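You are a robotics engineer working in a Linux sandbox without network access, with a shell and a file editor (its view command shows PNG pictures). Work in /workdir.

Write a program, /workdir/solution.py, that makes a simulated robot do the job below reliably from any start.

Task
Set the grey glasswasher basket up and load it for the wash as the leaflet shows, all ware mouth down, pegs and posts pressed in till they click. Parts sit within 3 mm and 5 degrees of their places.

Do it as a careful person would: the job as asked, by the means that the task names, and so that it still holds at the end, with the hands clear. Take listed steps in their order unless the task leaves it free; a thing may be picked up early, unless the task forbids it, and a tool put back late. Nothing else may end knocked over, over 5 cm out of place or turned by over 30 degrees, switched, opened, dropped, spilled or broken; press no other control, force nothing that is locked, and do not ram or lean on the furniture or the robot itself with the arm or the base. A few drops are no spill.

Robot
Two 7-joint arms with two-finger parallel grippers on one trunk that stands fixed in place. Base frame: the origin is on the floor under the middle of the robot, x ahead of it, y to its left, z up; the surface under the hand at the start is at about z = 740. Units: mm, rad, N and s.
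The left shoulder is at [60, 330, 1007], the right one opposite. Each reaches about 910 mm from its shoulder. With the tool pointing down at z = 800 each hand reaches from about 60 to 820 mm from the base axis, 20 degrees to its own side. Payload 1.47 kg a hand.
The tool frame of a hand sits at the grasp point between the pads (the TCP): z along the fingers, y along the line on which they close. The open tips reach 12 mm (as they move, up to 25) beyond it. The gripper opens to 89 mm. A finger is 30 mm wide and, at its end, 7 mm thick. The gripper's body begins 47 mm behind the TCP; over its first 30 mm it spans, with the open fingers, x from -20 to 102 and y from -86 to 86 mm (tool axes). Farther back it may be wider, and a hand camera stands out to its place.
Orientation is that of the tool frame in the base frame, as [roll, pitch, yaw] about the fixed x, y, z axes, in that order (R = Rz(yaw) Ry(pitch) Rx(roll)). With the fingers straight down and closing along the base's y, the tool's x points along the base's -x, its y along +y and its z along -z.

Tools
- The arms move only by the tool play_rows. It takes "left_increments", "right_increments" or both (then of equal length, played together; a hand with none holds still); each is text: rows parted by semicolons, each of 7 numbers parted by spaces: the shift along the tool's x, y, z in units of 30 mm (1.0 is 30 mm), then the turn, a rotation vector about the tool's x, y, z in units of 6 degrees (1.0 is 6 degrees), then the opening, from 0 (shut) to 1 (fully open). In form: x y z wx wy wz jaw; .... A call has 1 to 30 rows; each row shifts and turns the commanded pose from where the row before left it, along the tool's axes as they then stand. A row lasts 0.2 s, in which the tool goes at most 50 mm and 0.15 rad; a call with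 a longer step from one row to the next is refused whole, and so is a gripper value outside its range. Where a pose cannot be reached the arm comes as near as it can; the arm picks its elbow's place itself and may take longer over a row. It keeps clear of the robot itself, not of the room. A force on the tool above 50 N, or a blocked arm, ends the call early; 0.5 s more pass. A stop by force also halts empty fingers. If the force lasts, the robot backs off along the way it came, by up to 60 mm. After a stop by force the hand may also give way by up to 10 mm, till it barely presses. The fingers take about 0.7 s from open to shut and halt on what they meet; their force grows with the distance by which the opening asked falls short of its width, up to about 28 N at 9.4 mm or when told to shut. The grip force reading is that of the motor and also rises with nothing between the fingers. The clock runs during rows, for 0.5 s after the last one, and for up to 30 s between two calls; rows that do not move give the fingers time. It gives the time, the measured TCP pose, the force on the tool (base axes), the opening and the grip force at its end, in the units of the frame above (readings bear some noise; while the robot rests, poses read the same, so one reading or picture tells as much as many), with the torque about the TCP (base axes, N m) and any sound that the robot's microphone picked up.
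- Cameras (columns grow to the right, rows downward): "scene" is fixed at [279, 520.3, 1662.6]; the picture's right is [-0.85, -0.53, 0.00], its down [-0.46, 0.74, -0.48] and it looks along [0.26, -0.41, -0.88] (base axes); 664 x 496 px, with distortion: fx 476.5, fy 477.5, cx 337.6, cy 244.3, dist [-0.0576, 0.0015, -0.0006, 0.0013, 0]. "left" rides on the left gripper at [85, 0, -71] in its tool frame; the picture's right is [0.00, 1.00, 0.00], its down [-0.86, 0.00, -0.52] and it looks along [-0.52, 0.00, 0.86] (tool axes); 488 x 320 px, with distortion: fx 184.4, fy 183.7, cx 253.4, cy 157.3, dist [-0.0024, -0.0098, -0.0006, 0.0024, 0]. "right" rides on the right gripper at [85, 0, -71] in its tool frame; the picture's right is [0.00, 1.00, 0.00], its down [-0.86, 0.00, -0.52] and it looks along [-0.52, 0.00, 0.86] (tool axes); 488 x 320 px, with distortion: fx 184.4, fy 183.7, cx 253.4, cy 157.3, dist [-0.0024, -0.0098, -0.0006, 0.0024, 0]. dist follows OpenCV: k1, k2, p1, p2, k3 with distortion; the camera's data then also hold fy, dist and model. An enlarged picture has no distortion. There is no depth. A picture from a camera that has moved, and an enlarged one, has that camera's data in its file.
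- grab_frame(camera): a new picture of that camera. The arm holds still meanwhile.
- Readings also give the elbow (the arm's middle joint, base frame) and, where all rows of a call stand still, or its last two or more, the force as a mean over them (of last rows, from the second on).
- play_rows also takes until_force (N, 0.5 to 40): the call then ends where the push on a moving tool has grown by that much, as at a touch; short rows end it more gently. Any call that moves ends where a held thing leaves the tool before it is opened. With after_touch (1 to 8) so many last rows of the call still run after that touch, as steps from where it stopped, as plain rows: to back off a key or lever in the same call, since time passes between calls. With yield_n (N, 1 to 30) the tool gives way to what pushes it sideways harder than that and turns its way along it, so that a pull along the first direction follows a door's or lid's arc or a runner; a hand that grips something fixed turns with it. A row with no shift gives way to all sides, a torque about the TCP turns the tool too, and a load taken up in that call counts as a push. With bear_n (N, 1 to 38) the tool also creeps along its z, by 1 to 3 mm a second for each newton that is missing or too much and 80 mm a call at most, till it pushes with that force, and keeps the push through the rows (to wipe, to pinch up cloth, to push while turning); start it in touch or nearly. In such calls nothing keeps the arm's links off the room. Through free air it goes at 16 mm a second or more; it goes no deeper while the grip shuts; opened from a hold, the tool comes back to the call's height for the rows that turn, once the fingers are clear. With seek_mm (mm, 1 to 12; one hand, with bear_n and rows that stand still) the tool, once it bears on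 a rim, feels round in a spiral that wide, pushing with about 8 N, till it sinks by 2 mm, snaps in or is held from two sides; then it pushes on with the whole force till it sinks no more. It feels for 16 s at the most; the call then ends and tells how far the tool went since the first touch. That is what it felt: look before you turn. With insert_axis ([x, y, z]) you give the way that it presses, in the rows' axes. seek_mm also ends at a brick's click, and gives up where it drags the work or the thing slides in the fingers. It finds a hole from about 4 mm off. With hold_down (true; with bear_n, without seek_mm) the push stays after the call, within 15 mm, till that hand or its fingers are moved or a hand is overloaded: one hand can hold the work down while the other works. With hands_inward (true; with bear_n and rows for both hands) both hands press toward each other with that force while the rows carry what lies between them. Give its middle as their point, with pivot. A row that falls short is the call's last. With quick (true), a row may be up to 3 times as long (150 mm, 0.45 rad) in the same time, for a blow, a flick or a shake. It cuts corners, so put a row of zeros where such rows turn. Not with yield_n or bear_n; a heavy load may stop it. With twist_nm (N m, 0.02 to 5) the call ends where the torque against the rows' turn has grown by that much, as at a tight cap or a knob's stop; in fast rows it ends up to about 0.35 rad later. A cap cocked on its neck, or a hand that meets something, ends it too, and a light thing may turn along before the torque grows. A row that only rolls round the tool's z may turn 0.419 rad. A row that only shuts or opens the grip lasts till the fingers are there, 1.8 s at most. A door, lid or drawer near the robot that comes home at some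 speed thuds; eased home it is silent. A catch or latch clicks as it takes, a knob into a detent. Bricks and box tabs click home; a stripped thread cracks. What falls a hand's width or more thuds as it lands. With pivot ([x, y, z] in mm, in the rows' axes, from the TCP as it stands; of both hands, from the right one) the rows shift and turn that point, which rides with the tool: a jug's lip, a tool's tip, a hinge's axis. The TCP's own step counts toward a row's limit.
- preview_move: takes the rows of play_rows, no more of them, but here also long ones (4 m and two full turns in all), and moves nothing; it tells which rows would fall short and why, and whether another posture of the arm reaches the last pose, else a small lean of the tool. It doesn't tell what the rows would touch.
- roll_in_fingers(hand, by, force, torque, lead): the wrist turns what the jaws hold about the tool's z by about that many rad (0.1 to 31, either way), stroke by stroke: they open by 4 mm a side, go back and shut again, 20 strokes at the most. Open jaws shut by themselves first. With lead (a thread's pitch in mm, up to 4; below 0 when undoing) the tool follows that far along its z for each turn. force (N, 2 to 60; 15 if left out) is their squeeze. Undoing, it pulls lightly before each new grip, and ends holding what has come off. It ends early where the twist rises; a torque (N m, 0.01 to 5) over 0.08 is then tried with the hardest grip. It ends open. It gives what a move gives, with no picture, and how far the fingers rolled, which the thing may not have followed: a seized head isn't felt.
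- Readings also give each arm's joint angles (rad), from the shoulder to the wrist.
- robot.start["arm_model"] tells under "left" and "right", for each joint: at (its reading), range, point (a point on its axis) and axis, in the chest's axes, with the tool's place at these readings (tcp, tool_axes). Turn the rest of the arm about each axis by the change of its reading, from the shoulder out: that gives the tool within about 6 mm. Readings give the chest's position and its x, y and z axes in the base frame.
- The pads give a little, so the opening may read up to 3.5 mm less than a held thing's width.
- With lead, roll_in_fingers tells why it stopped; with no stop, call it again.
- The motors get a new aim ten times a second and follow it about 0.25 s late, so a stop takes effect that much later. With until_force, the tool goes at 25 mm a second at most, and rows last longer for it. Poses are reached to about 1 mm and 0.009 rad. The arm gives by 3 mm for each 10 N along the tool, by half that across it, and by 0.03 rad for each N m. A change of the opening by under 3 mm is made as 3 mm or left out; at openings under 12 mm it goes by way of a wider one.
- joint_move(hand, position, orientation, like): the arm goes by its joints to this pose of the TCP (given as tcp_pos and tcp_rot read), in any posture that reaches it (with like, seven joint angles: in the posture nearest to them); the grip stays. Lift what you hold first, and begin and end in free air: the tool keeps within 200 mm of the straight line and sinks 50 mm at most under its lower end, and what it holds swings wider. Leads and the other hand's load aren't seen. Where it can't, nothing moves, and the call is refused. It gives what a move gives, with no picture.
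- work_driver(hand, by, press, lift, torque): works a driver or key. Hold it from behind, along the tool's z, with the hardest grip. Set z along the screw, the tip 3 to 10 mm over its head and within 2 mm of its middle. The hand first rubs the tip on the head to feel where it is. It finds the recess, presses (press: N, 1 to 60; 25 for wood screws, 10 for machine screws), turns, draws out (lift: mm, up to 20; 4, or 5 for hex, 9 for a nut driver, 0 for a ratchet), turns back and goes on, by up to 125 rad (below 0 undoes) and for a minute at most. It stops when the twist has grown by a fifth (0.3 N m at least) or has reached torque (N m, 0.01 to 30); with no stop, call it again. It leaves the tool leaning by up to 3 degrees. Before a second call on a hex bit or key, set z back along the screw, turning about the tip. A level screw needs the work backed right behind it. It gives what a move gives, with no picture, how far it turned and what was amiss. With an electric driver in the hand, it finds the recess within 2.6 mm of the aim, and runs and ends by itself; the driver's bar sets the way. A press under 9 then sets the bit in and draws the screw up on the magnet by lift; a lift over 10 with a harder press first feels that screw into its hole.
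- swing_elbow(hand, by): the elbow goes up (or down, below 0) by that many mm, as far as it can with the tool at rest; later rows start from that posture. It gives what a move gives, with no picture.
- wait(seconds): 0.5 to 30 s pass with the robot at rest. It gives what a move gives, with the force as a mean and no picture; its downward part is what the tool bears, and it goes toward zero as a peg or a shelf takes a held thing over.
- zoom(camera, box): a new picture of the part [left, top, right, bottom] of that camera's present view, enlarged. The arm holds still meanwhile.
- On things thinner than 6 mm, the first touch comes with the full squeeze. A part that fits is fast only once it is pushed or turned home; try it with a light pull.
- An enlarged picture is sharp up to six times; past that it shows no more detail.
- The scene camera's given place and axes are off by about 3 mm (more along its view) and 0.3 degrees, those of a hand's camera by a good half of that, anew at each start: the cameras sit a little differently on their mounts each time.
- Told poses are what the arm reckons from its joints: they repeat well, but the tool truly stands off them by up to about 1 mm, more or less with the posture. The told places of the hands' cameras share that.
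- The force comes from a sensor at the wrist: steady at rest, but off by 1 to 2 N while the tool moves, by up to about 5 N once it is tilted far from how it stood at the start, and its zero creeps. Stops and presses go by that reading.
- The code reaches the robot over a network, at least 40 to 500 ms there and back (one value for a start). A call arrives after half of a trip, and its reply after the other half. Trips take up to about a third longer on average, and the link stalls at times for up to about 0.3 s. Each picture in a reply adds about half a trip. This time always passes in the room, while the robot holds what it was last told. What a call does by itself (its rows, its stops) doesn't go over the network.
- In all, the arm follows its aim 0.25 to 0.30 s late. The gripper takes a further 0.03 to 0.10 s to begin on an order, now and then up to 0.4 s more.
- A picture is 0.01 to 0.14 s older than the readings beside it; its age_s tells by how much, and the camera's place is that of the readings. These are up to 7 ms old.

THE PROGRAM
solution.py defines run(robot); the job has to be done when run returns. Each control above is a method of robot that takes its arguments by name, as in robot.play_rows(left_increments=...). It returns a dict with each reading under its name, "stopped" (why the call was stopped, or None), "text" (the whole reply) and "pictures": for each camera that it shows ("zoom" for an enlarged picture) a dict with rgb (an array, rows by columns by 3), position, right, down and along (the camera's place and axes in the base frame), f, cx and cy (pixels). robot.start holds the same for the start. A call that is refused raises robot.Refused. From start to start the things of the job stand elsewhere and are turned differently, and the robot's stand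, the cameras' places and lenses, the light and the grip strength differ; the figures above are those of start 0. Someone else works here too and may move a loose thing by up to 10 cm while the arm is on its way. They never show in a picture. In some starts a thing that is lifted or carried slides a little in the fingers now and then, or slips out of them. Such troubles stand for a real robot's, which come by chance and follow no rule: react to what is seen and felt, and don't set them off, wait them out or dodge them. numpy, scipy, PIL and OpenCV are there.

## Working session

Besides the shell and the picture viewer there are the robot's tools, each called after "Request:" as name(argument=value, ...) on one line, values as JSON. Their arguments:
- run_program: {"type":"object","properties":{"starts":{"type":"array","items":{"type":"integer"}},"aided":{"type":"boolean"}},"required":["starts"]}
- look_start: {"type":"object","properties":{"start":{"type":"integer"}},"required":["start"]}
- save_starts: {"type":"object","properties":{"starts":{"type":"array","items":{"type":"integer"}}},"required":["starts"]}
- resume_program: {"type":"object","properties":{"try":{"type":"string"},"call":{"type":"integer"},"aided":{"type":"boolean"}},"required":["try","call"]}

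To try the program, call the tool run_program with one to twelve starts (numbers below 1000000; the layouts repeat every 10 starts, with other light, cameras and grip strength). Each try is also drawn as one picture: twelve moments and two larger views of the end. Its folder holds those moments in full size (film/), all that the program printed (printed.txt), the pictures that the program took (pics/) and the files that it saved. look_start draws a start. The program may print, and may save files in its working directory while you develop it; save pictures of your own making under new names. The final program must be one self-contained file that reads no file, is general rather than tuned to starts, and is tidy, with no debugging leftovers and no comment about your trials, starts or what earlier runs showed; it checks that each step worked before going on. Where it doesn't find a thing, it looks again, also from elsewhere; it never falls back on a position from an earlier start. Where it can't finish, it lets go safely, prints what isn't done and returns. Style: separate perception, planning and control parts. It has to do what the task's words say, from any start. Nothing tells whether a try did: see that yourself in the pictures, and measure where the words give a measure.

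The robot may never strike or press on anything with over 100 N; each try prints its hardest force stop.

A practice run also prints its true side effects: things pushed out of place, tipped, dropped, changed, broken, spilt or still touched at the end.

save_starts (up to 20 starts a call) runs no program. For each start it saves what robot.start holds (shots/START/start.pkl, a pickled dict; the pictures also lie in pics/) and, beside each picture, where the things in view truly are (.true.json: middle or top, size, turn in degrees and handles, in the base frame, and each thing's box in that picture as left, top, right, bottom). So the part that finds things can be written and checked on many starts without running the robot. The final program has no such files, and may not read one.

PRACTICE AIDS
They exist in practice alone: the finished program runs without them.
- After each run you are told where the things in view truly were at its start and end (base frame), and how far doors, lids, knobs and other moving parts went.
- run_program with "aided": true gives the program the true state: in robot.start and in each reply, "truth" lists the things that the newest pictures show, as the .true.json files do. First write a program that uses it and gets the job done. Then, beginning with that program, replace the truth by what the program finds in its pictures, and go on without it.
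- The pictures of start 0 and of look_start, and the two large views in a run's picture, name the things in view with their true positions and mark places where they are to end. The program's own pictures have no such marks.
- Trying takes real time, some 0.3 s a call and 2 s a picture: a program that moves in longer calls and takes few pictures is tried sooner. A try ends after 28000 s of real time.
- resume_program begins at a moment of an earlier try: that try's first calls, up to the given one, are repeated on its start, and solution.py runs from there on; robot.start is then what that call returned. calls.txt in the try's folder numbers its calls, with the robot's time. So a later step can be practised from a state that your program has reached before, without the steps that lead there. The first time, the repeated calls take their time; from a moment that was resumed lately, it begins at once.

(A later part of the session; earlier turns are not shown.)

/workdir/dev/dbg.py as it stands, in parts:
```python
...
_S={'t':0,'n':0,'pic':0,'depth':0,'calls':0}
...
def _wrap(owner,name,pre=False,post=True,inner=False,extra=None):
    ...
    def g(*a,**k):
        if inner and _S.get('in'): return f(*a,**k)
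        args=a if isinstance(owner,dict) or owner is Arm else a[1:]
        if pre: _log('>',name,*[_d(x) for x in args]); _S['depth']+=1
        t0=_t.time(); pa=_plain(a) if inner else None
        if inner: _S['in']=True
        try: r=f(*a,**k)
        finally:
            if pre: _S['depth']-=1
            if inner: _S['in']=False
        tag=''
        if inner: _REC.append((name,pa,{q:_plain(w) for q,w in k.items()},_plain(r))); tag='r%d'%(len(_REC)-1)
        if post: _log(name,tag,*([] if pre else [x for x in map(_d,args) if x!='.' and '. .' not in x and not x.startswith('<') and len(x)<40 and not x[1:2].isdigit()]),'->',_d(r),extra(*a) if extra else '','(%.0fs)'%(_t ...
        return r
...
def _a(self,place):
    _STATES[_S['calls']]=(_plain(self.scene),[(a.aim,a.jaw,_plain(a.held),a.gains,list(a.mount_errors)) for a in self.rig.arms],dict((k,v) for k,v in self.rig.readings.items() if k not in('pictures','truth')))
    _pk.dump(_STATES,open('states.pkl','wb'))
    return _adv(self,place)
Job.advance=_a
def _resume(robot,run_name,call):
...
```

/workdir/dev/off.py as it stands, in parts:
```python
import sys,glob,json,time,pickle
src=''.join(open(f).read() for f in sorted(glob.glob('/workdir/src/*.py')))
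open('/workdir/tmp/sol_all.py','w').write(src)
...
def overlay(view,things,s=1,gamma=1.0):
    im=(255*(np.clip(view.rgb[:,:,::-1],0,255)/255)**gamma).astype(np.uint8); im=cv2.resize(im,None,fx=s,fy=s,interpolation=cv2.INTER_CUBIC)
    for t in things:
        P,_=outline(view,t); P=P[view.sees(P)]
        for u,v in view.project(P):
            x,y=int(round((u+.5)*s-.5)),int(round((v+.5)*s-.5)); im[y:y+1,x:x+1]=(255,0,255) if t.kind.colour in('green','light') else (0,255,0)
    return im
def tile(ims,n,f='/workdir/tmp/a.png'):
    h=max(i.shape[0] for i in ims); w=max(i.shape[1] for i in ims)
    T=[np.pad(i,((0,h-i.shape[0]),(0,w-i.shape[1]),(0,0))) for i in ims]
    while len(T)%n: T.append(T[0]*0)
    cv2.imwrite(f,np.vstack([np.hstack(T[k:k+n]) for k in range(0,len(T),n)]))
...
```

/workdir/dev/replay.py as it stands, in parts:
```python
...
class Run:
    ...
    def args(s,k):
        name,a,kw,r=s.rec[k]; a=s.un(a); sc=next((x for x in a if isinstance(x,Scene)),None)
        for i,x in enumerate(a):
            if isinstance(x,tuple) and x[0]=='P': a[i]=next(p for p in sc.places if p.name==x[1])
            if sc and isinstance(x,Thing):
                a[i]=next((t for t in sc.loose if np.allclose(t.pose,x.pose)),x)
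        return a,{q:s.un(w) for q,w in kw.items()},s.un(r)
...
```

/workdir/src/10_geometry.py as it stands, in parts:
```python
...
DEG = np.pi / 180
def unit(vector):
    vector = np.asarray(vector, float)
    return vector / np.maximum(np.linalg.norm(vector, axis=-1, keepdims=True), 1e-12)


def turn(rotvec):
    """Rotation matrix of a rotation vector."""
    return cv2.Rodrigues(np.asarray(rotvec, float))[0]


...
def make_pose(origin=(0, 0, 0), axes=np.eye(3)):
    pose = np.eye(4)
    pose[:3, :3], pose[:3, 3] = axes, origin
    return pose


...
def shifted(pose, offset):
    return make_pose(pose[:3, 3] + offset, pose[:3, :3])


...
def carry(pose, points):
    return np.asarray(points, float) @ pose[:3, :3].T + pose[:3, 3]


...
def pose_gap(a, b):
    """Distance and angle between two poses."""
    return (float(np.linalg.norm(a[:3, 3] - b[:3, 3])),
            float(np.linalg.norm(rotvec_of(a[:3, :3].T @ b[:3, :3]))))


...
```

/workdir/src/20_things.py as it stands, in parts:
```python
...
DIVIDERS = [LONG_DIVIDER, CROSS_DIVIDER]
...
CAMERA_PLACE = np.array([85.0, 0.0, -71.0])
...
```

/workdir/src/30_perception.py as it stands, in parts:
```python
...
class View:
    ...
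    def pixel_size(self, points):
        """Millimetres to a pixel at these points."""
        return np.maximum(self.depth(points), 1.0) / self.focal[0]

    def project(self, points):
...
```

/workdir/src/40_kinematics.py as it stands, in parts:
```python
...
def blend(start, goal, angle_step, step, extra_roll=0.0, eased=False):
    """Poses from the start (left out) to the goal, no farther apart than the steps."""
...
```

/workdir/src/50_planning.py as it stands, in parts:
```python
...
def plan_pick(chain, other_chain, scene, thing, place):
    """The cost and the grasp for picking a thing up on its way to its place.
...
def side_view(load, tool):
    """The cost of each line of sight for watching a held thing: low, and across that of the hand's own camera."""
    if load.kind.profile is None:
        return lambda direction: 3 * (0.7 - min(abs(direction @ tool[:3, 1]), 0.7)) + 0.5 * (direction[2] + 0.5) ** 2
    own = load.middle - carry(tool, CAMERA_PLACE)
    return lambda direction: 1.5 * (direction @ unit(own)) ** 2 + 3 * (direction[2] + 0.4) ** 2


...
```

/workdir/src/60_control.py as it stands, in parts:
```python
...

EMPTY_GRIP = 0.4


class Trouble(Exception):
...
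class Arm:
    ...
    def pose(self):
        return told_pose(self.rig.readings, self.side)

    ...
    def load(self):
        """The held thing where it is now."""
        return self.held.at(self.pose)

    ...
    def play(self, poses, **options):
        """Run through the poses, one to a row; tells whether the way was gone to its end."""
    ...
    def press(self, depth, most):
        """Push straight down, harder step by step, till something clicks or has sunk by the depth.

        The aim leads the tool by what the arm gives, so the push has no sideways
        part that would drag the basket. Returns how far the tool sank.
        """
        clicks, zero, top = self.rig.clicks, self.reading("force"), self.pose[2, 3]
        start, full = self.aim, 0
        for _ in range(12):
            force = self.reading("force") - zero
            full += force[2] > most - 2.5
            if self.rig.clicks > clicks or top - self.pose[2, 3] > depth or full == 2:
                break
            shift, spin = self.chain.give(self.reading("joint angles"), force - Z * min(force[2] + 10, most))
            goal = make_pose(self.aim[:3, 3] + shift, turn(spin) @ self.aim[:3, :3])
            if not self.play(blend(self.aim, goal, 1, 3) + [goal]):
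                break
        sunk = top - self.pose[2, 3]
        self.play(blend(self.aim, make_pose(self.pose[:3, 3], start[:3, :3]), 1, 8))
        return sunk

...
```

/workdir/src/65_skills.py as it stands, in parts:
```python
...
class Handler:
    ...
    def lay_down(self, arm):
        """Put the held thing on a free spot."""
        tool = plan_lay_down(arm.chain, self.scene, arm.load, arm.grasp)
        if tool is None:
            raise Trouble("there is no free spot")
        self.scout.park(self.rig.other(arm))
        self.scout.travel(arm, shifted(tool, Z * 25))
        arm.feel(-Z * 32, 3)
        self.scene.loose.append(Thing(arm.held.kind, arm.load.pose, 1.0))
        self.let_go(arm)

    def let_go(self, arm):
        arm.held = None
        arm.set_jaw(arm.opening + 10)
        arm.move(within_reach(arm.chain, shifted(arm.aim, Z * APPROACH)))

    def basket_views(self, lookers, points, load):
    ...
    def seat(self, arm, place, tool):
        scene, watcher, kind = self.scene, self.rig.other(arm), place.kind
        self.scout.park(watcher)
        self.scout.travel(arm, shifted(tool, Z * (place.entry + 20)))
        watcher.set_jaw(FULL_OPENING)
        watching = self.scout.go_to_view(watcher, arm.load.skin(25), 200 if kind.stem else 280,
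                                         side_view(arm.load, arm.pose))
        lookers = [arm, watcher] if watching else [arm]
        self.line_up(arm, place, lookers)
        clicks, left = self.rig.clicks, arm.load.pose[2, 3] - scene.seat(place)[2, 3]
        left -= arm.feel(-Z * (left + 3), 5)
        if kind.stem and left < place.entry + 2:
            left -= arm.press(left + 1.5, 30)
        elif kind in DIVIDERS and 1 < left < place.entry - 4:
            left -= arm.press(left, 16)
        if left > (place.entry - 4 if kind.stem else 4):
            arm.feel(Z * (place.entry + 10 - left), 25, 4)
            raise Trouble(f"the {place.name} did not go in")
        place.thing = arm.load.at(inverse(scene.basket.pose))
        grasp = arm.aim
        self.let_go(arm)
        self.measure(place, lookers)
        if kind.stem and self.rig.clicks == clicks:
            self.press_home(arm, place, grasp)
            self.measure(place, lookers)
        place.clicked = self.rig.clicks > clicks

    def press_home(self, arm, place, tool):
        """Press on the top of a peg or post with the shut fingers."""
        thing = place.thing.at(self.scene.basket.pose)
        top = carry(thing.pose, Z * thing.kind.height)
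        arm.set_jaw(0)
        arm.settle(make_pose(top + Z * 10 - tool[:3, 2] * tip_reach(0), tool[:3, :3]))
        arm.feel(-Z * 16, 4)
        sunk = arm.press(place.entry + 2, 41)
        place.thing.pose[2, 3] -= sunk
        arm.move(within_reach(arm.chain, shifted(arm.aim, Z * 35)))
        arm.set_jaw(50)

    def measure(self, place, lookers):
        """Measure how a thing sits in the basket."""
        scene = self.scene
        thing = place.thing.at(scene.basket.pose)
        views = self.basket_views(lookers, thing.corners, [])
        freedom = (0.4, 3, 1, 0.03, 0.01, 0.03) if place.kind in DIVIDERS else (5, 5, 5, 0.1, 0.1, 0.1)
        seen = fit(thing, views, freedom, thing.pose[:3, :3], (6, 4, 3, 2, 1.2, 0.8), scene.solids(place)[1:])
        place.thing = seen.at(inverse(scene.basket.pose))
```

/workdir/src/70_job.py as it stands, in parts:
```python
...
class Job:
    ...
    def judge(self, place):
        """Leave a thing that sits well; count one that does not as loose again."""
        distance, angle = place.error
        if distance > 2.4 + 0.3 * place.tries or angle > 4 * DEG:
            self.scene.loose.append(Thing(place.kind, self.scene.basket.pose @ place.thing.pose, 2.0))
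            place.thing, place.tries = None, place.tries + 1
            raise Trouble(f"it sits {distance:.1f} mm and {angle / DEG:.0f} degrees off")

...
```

Request:
resume_program(try="013_start5", call=187)

```text
start 5: the program ran to its end; ended at 446 s after 29 calls; force stops 0; side effects: none; picture: runs/015_start5/film.png
truly, at the start (base frame, mm): 
truly, at the end (base frame, mm): 
the commanded pose now lies on the row's line, as far along as the tool got
[  417 #194]   feel  left [ -0.    -0.   -33.81] 5 -> 24.30 of 33.8 f5 F=[ 0.  -0.4 -0.6] q=[-0.02  0.84  0.15  1.23 -0.11  1.08  0.04] (11s)
[  419 #195]      . F [-0.1  0.3  5.3] z 827.1 xy [725.3 273.7] lead [-2.5  1.6 -7.5]
[  420 #196]      . F [-0.6 -0.6 11.9] z 825.1 xy [725.4 274. ] lead [ -5.    2.1 -13.3]
[  422 #197]      . F [ 2.6 -0.9 14.7] z 821.5 xy [725.1 273.8] lead [ -7.4   2.3 -17.6]
[  422 #197]     ~ play_rows heard: snap
[  424 #198]      . F [ 0.4  0.2 -0.7] z 824.1 xy [726.3 271.2] lead [-1.2  2.6 -2.6]
[  424 #198]   press  left 8.01 -> 5.90  (21s)
[  427 #202]   register r4 -> True  
[  427 #202]   register r5 -> True  
[  427 #202]   fit r6 [v3 v4] -> <red peg [726.5 274.2 790.1] ax[-0.06  0.02  1.  ] yaw164.5 s1.00>  
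[  427 #202]   measure  red peg [left right] -> None ERR [ 0.99 -0.07  0.25] 0.5mm 3.3deg s1.00 clicks 1 
[  427 #202]  > press_home left red peg <T [725.7 271.9 878.6] z[ 0.01 -0.01 -1.  ] x[ 1.   -0.1   0.01]>
[  434 #206]     ~ play_rows stopped in row 8 (left hand): the force on the tool changed by as much as was asked; the commanded pose now lies on the row's line, as far along as the tool got
[  434 #206]   feel  left [ -0.  -0. -16.] 4 -> 9.50 of 16.0 f4 F=[-0.7 -0.1  0.3] q=[-0.01  0.82  0.14  1.23 -0.1   1.09  0.04] (4s)
[  435 #207]      . F [-1.2  0.2  8.6] z 836.2 xy [724.6 274.7] lead [-2.1 -0.3 -7.6]
[  437 #208]      . F [-0.3 -0.6 15.7] z 836.0 xy [724.7 274.6] lead [ -4.7   0.2 -15.3]
[  438 #209]      . F [-2.   0.  24.7] z 836.0 xy [724.7 274.6] lead [ -6.9   0.1 -22.9]
[  440 #210]      . F [-1.5  0.2 33.3] z 835.9 xy [724.8 274.6] lead [ -9.9   0.3 -30.9]
[  442 #211]      . F [-1.7 -0.7  1.6] z 836.2 xy [725.7 274.7] lead [-12.9   0.6 -37.6]
[  442 #211]     ~ play_rows stops so far: 1 | stopped in row 4 (left hand): the arm was blocked; the commanded pose is now the measured one
[  442 #212]      . F [-0.4 -0.6  1.7] z 836.2 xy [725.6 274.7] lead [0.1 0.  0. ]
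[  442 #212]     ~ play_rows stops so far: 1
[  442 #212]   press  left -> 0.20  (30s)
[  444 #213]     ~ play_rows stops so far: 1
[  445 #214]     ~ play_rows stops so far: 1
[  445 #216]  register r7 -> True  
[  445 #216]  register r8 -> True  
[  445 #216]  fit r9 [v5 v6] -> <red peg [726.9 274.1 789.8] ax[-0.08  0.    1.  ] yaw164.4 s1.00>  
[  445 #216]  measure  red peg [right left] -> None ERR [ 1.35 -0.19 -0.08] 0.5mm 4.5deg s1.00 clicks 1 
real 120 s
```

```bash
cd /workdir && cat > tmp/t9.py <<'EOF'
import sys; sys.path.insert(0,'dev')
from replay import *
R=Run('015_start5'); ims=[]
for k in (6,9):
    a,kw,r=R.args(k)
    for v in a[1]:
        c=v.project(r.middle); x,y=int(c[0]),int(c[1])
        im=overlay(v,[r],2,0.8); ims.append(np.pad(im,((200,200),(200,200),(0,0)))[2*y:2*y+400,2*x+25:2*x+375]); print(v.eye.round(),v.pixel_size(r.middle))
tile(ims,4)
EOF
python tmp/t9.py
```

```text
[810. 265. 954.] 0.23228970435695265
[488. 319. 886.] 0.23585903440558914
[488. 319. 886.] 0.2381838568186497
[811. 269. 946.] 0.23051316734991853
```

View /workdir/tmp/a.png

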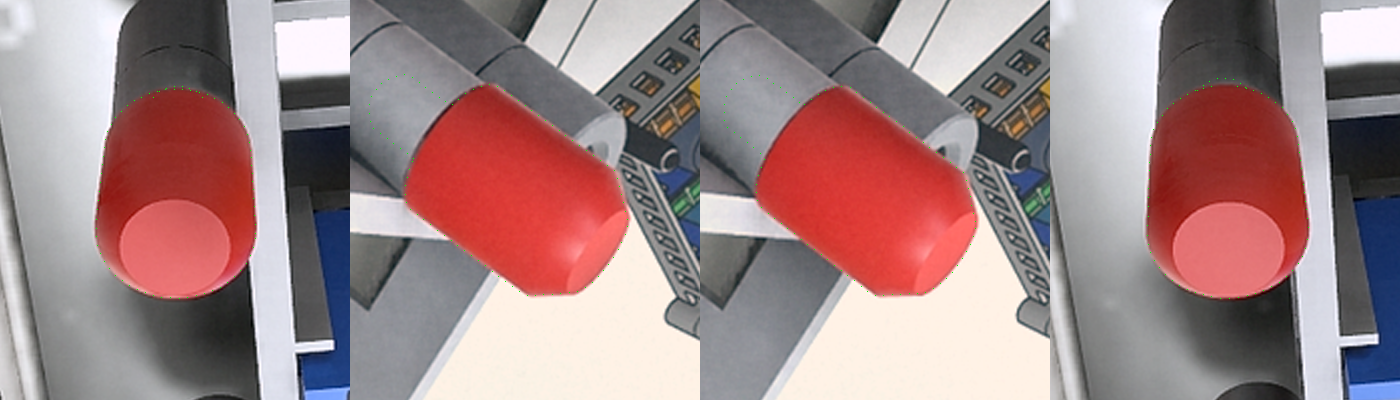

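```bash
cd /workdir && cat > dev/ed.py <<'EOF'
def sub(path,old,new):
    path='/workdir/src/'+path if '/' not in path else path
    s=open(path).read(); assert s.count(old)==1,(path,old,s.count(old)); open(path,'w').write(s.replace(old,new))
def between(path,a,b,new):
    path='/workdir/src/'+path if '/' not in path else path
    s=open(path).read(); i=s.index(a); j=s.index(b,i+1) if b else len(s); open(path,'w').write(s[:i]+new+s[j:])
G,T,P,K,L,C,S,J='10_geometry.py 20_things.py 30_perception.py 40_kinematics.py 50_planning.py 60_control.py 65_skills.py 70_job.py'.split()
EOF
cd dev && python - <<'EOF'
from ed import *
sub(L,'''    own = load.middle - carry(tool, CAMERA_PLACE)
    return lambda direction: 1.5 * (direction @ unit(own)) ** 2 + 3 * (direction[2] + 0.4) ** 2
''','''    return lambda direction: 3 * (0.65 - min(abs(direction @ tool[:3, 1]), 0.65)) ** 2 + 3 * (direction[2] + 0.4) ** 2
''')
sub(C,'''            goal = make_pose(self.aim[:3, 3] + shift, turn(spin) @ self.aim[:3, :3])
''','''            share = np.clip((LONGEST_LEAD - pose_gap(self.aim, self.pose)[0]) / np.linalg.norm(shift), 0, 1)
            full += share < 0.1
            goal = make_pose(self.aim[:3, 3] + share * shift, turn(share * spin) @ self.aim[:3, :3])
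''')
sub(C,'full == 2:','full >= 2:')
sub(C,'force - Z * min(force[2] + 10, most))','force - Z * min(force[2] + 12, most + 1))')
sub(C,'EMPTY_GRIP = 0.4\n','EMPTY_GRIP = 0.4\nLONGEST_LEAD = 34.0     # an arm whose aim is farther ahead of it counts as blocked\n')
sub(C,'''        self.play(blend(self.aim, make_pose(self.pose[:3, 3], start[:3, :3]), 1, 8))''','''        self.play(blend(self.aim, shifted(start, -Z * (sunk - 0.5)), 1, 8))''')
sub(S,'arm.press(place.entry + 2, 41)','arm.press(place.entry + 2, 39)')
sub(S,'''        freedom = (0.4, 3, 1, 0.03, 0.01, 0.03) if place.kind in DIVIDERS else (5, 5, 5, 0.1, 0.1, 0.1)
''','''        tilt = 0.004 if place.kind.stem else 0.05
        freedom = (0.2, 3, 0.5, 0.03, 0.005, 0.03) if place.kind in DIVIDERS else (5, 5, 5, tilt, tilt, 0.1)
''')
sub(J,'''        if distance > 2.4 + 0.3 * place.tries or angle > 4 * DEG:
''','''        allowed = 1.5 if place.kind.stem else 2.2 + 0.4 * place.tries
        if not place.clicked and (distance > allowed or angle > 4 * DEG):
''')
sub(S,'place.clicked = self.rig.clicks > clicks','place.clicked = bool(kind.stem) and self.rig.clicks > clicks')
sub(S,'''        self.let_go(arm)
        self.measure(place, lookers)
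        if kind.stem and self.rig.clicks == clicks:
            self.press_home(arm, place, grasp)
            self.measure(place, lookers)
        place.clicked = bool(kind.stem) and self.rig.clicks > clicks
''','''        place.clicked = bool(kind.stem) and self.rig.clicks > clicks
        self.let_go(arm)
        self.measure(place, lookers)
        if kind.stem and not place.clicked:
            self.press_home(arm, place, grasp)
            place.clicked = self.rig.clicks > clicks
            self.measure(place, lookers)
''')
sub('/workdir/dev/dbg.py',"    _pk.dump(_STATES,open('states.pkl','wb'))\n","    _pk.dump(_STATES,open('states.pkl','wb'))\n    if _S['t']>3200: raise SystemError('too long')\n")
sub('/workdir/dev/dbg.py',"_REC.append((name,pa,","_REC.append((name,pa if name not in('register','support','measure_mount') else None,")
EOF
cd .. && dev/build.sh dev/dbg.py && python - <<'EOF'
import sys; sys.path.insert(0,'dev')
from replay import *
import cProfile,pstats
R=Run('013_start3'); pr=cProfile.Profile(); pr.enable()
for k in (98,106,117):
    t0=time.time(); a,kw,r=R.args(k); a[2].fixtures=a[2].fixtures[:1]; c,g=plan_pick(*a); print(c,time.time()-t0)
pr.disable(); pstats.Stats(pr).sort_stats('cumtime').print_stats(12)
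EOF
```

```text
6.6425223518296725 20.296233415603638
8.532934996778902 2.7391648292541504
1.7095476571807342 2.068119764328003
         17183391 function calls (17183281 primitive calls) in 25.096 seconds

   Ordered by: cumulative time
   List reduced from 218 to 12 due to restriction <12>

   ncalls  tottime  percall  cumtime  percall filename:lineno(function)
        3    0.078    0.026   25.099    8.366 /workdir/tmp/sol_all.py:1314(plan_pick)
       57    0.010    0.000   24.125    0.423 /workdir/tmp/sol_all.py:1117(cheapest)
     6730    0.036    0.000   21.740    0.003 /workdir/tmp/sol_all.py:1336(extra_cost)
    49542    0.446    0.000   18.939    0.000 /workdir/tmp/sol_all.py:1146(least_gap)
      154    0.092    0.001   16.967    0.110 /workdir/tmp/sol_all.py:1296(takeovers)
   488441    7.201    0.000   14.813    0.000 /workdir/tmp/sol_all.py:139(distance)
     7192    0.069    0.000    7.106    0.001 /workdir/tmp/sol_all.py:1262(grasp_cost)
   488441    3.968    0.000    4.730    0.000 /workdir/tmp/sol_all.py:127(local)
      842    0.008    0.000    3.447    0.004 /workdir/tmp/sol_all.py:1165(reach_cost)
      842    0.020    0.000    3.419    0.004 /workdir/tmp/sol_all.py:963(posture)
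  1820847    2.995    0.000    2.995    0.000 {method 'reduce' of 'numpy.ufunc' objects}
     3805    0.190    0.000    2.945    0.001 /workdir/tmp/sol_all.py:949(approach)
```

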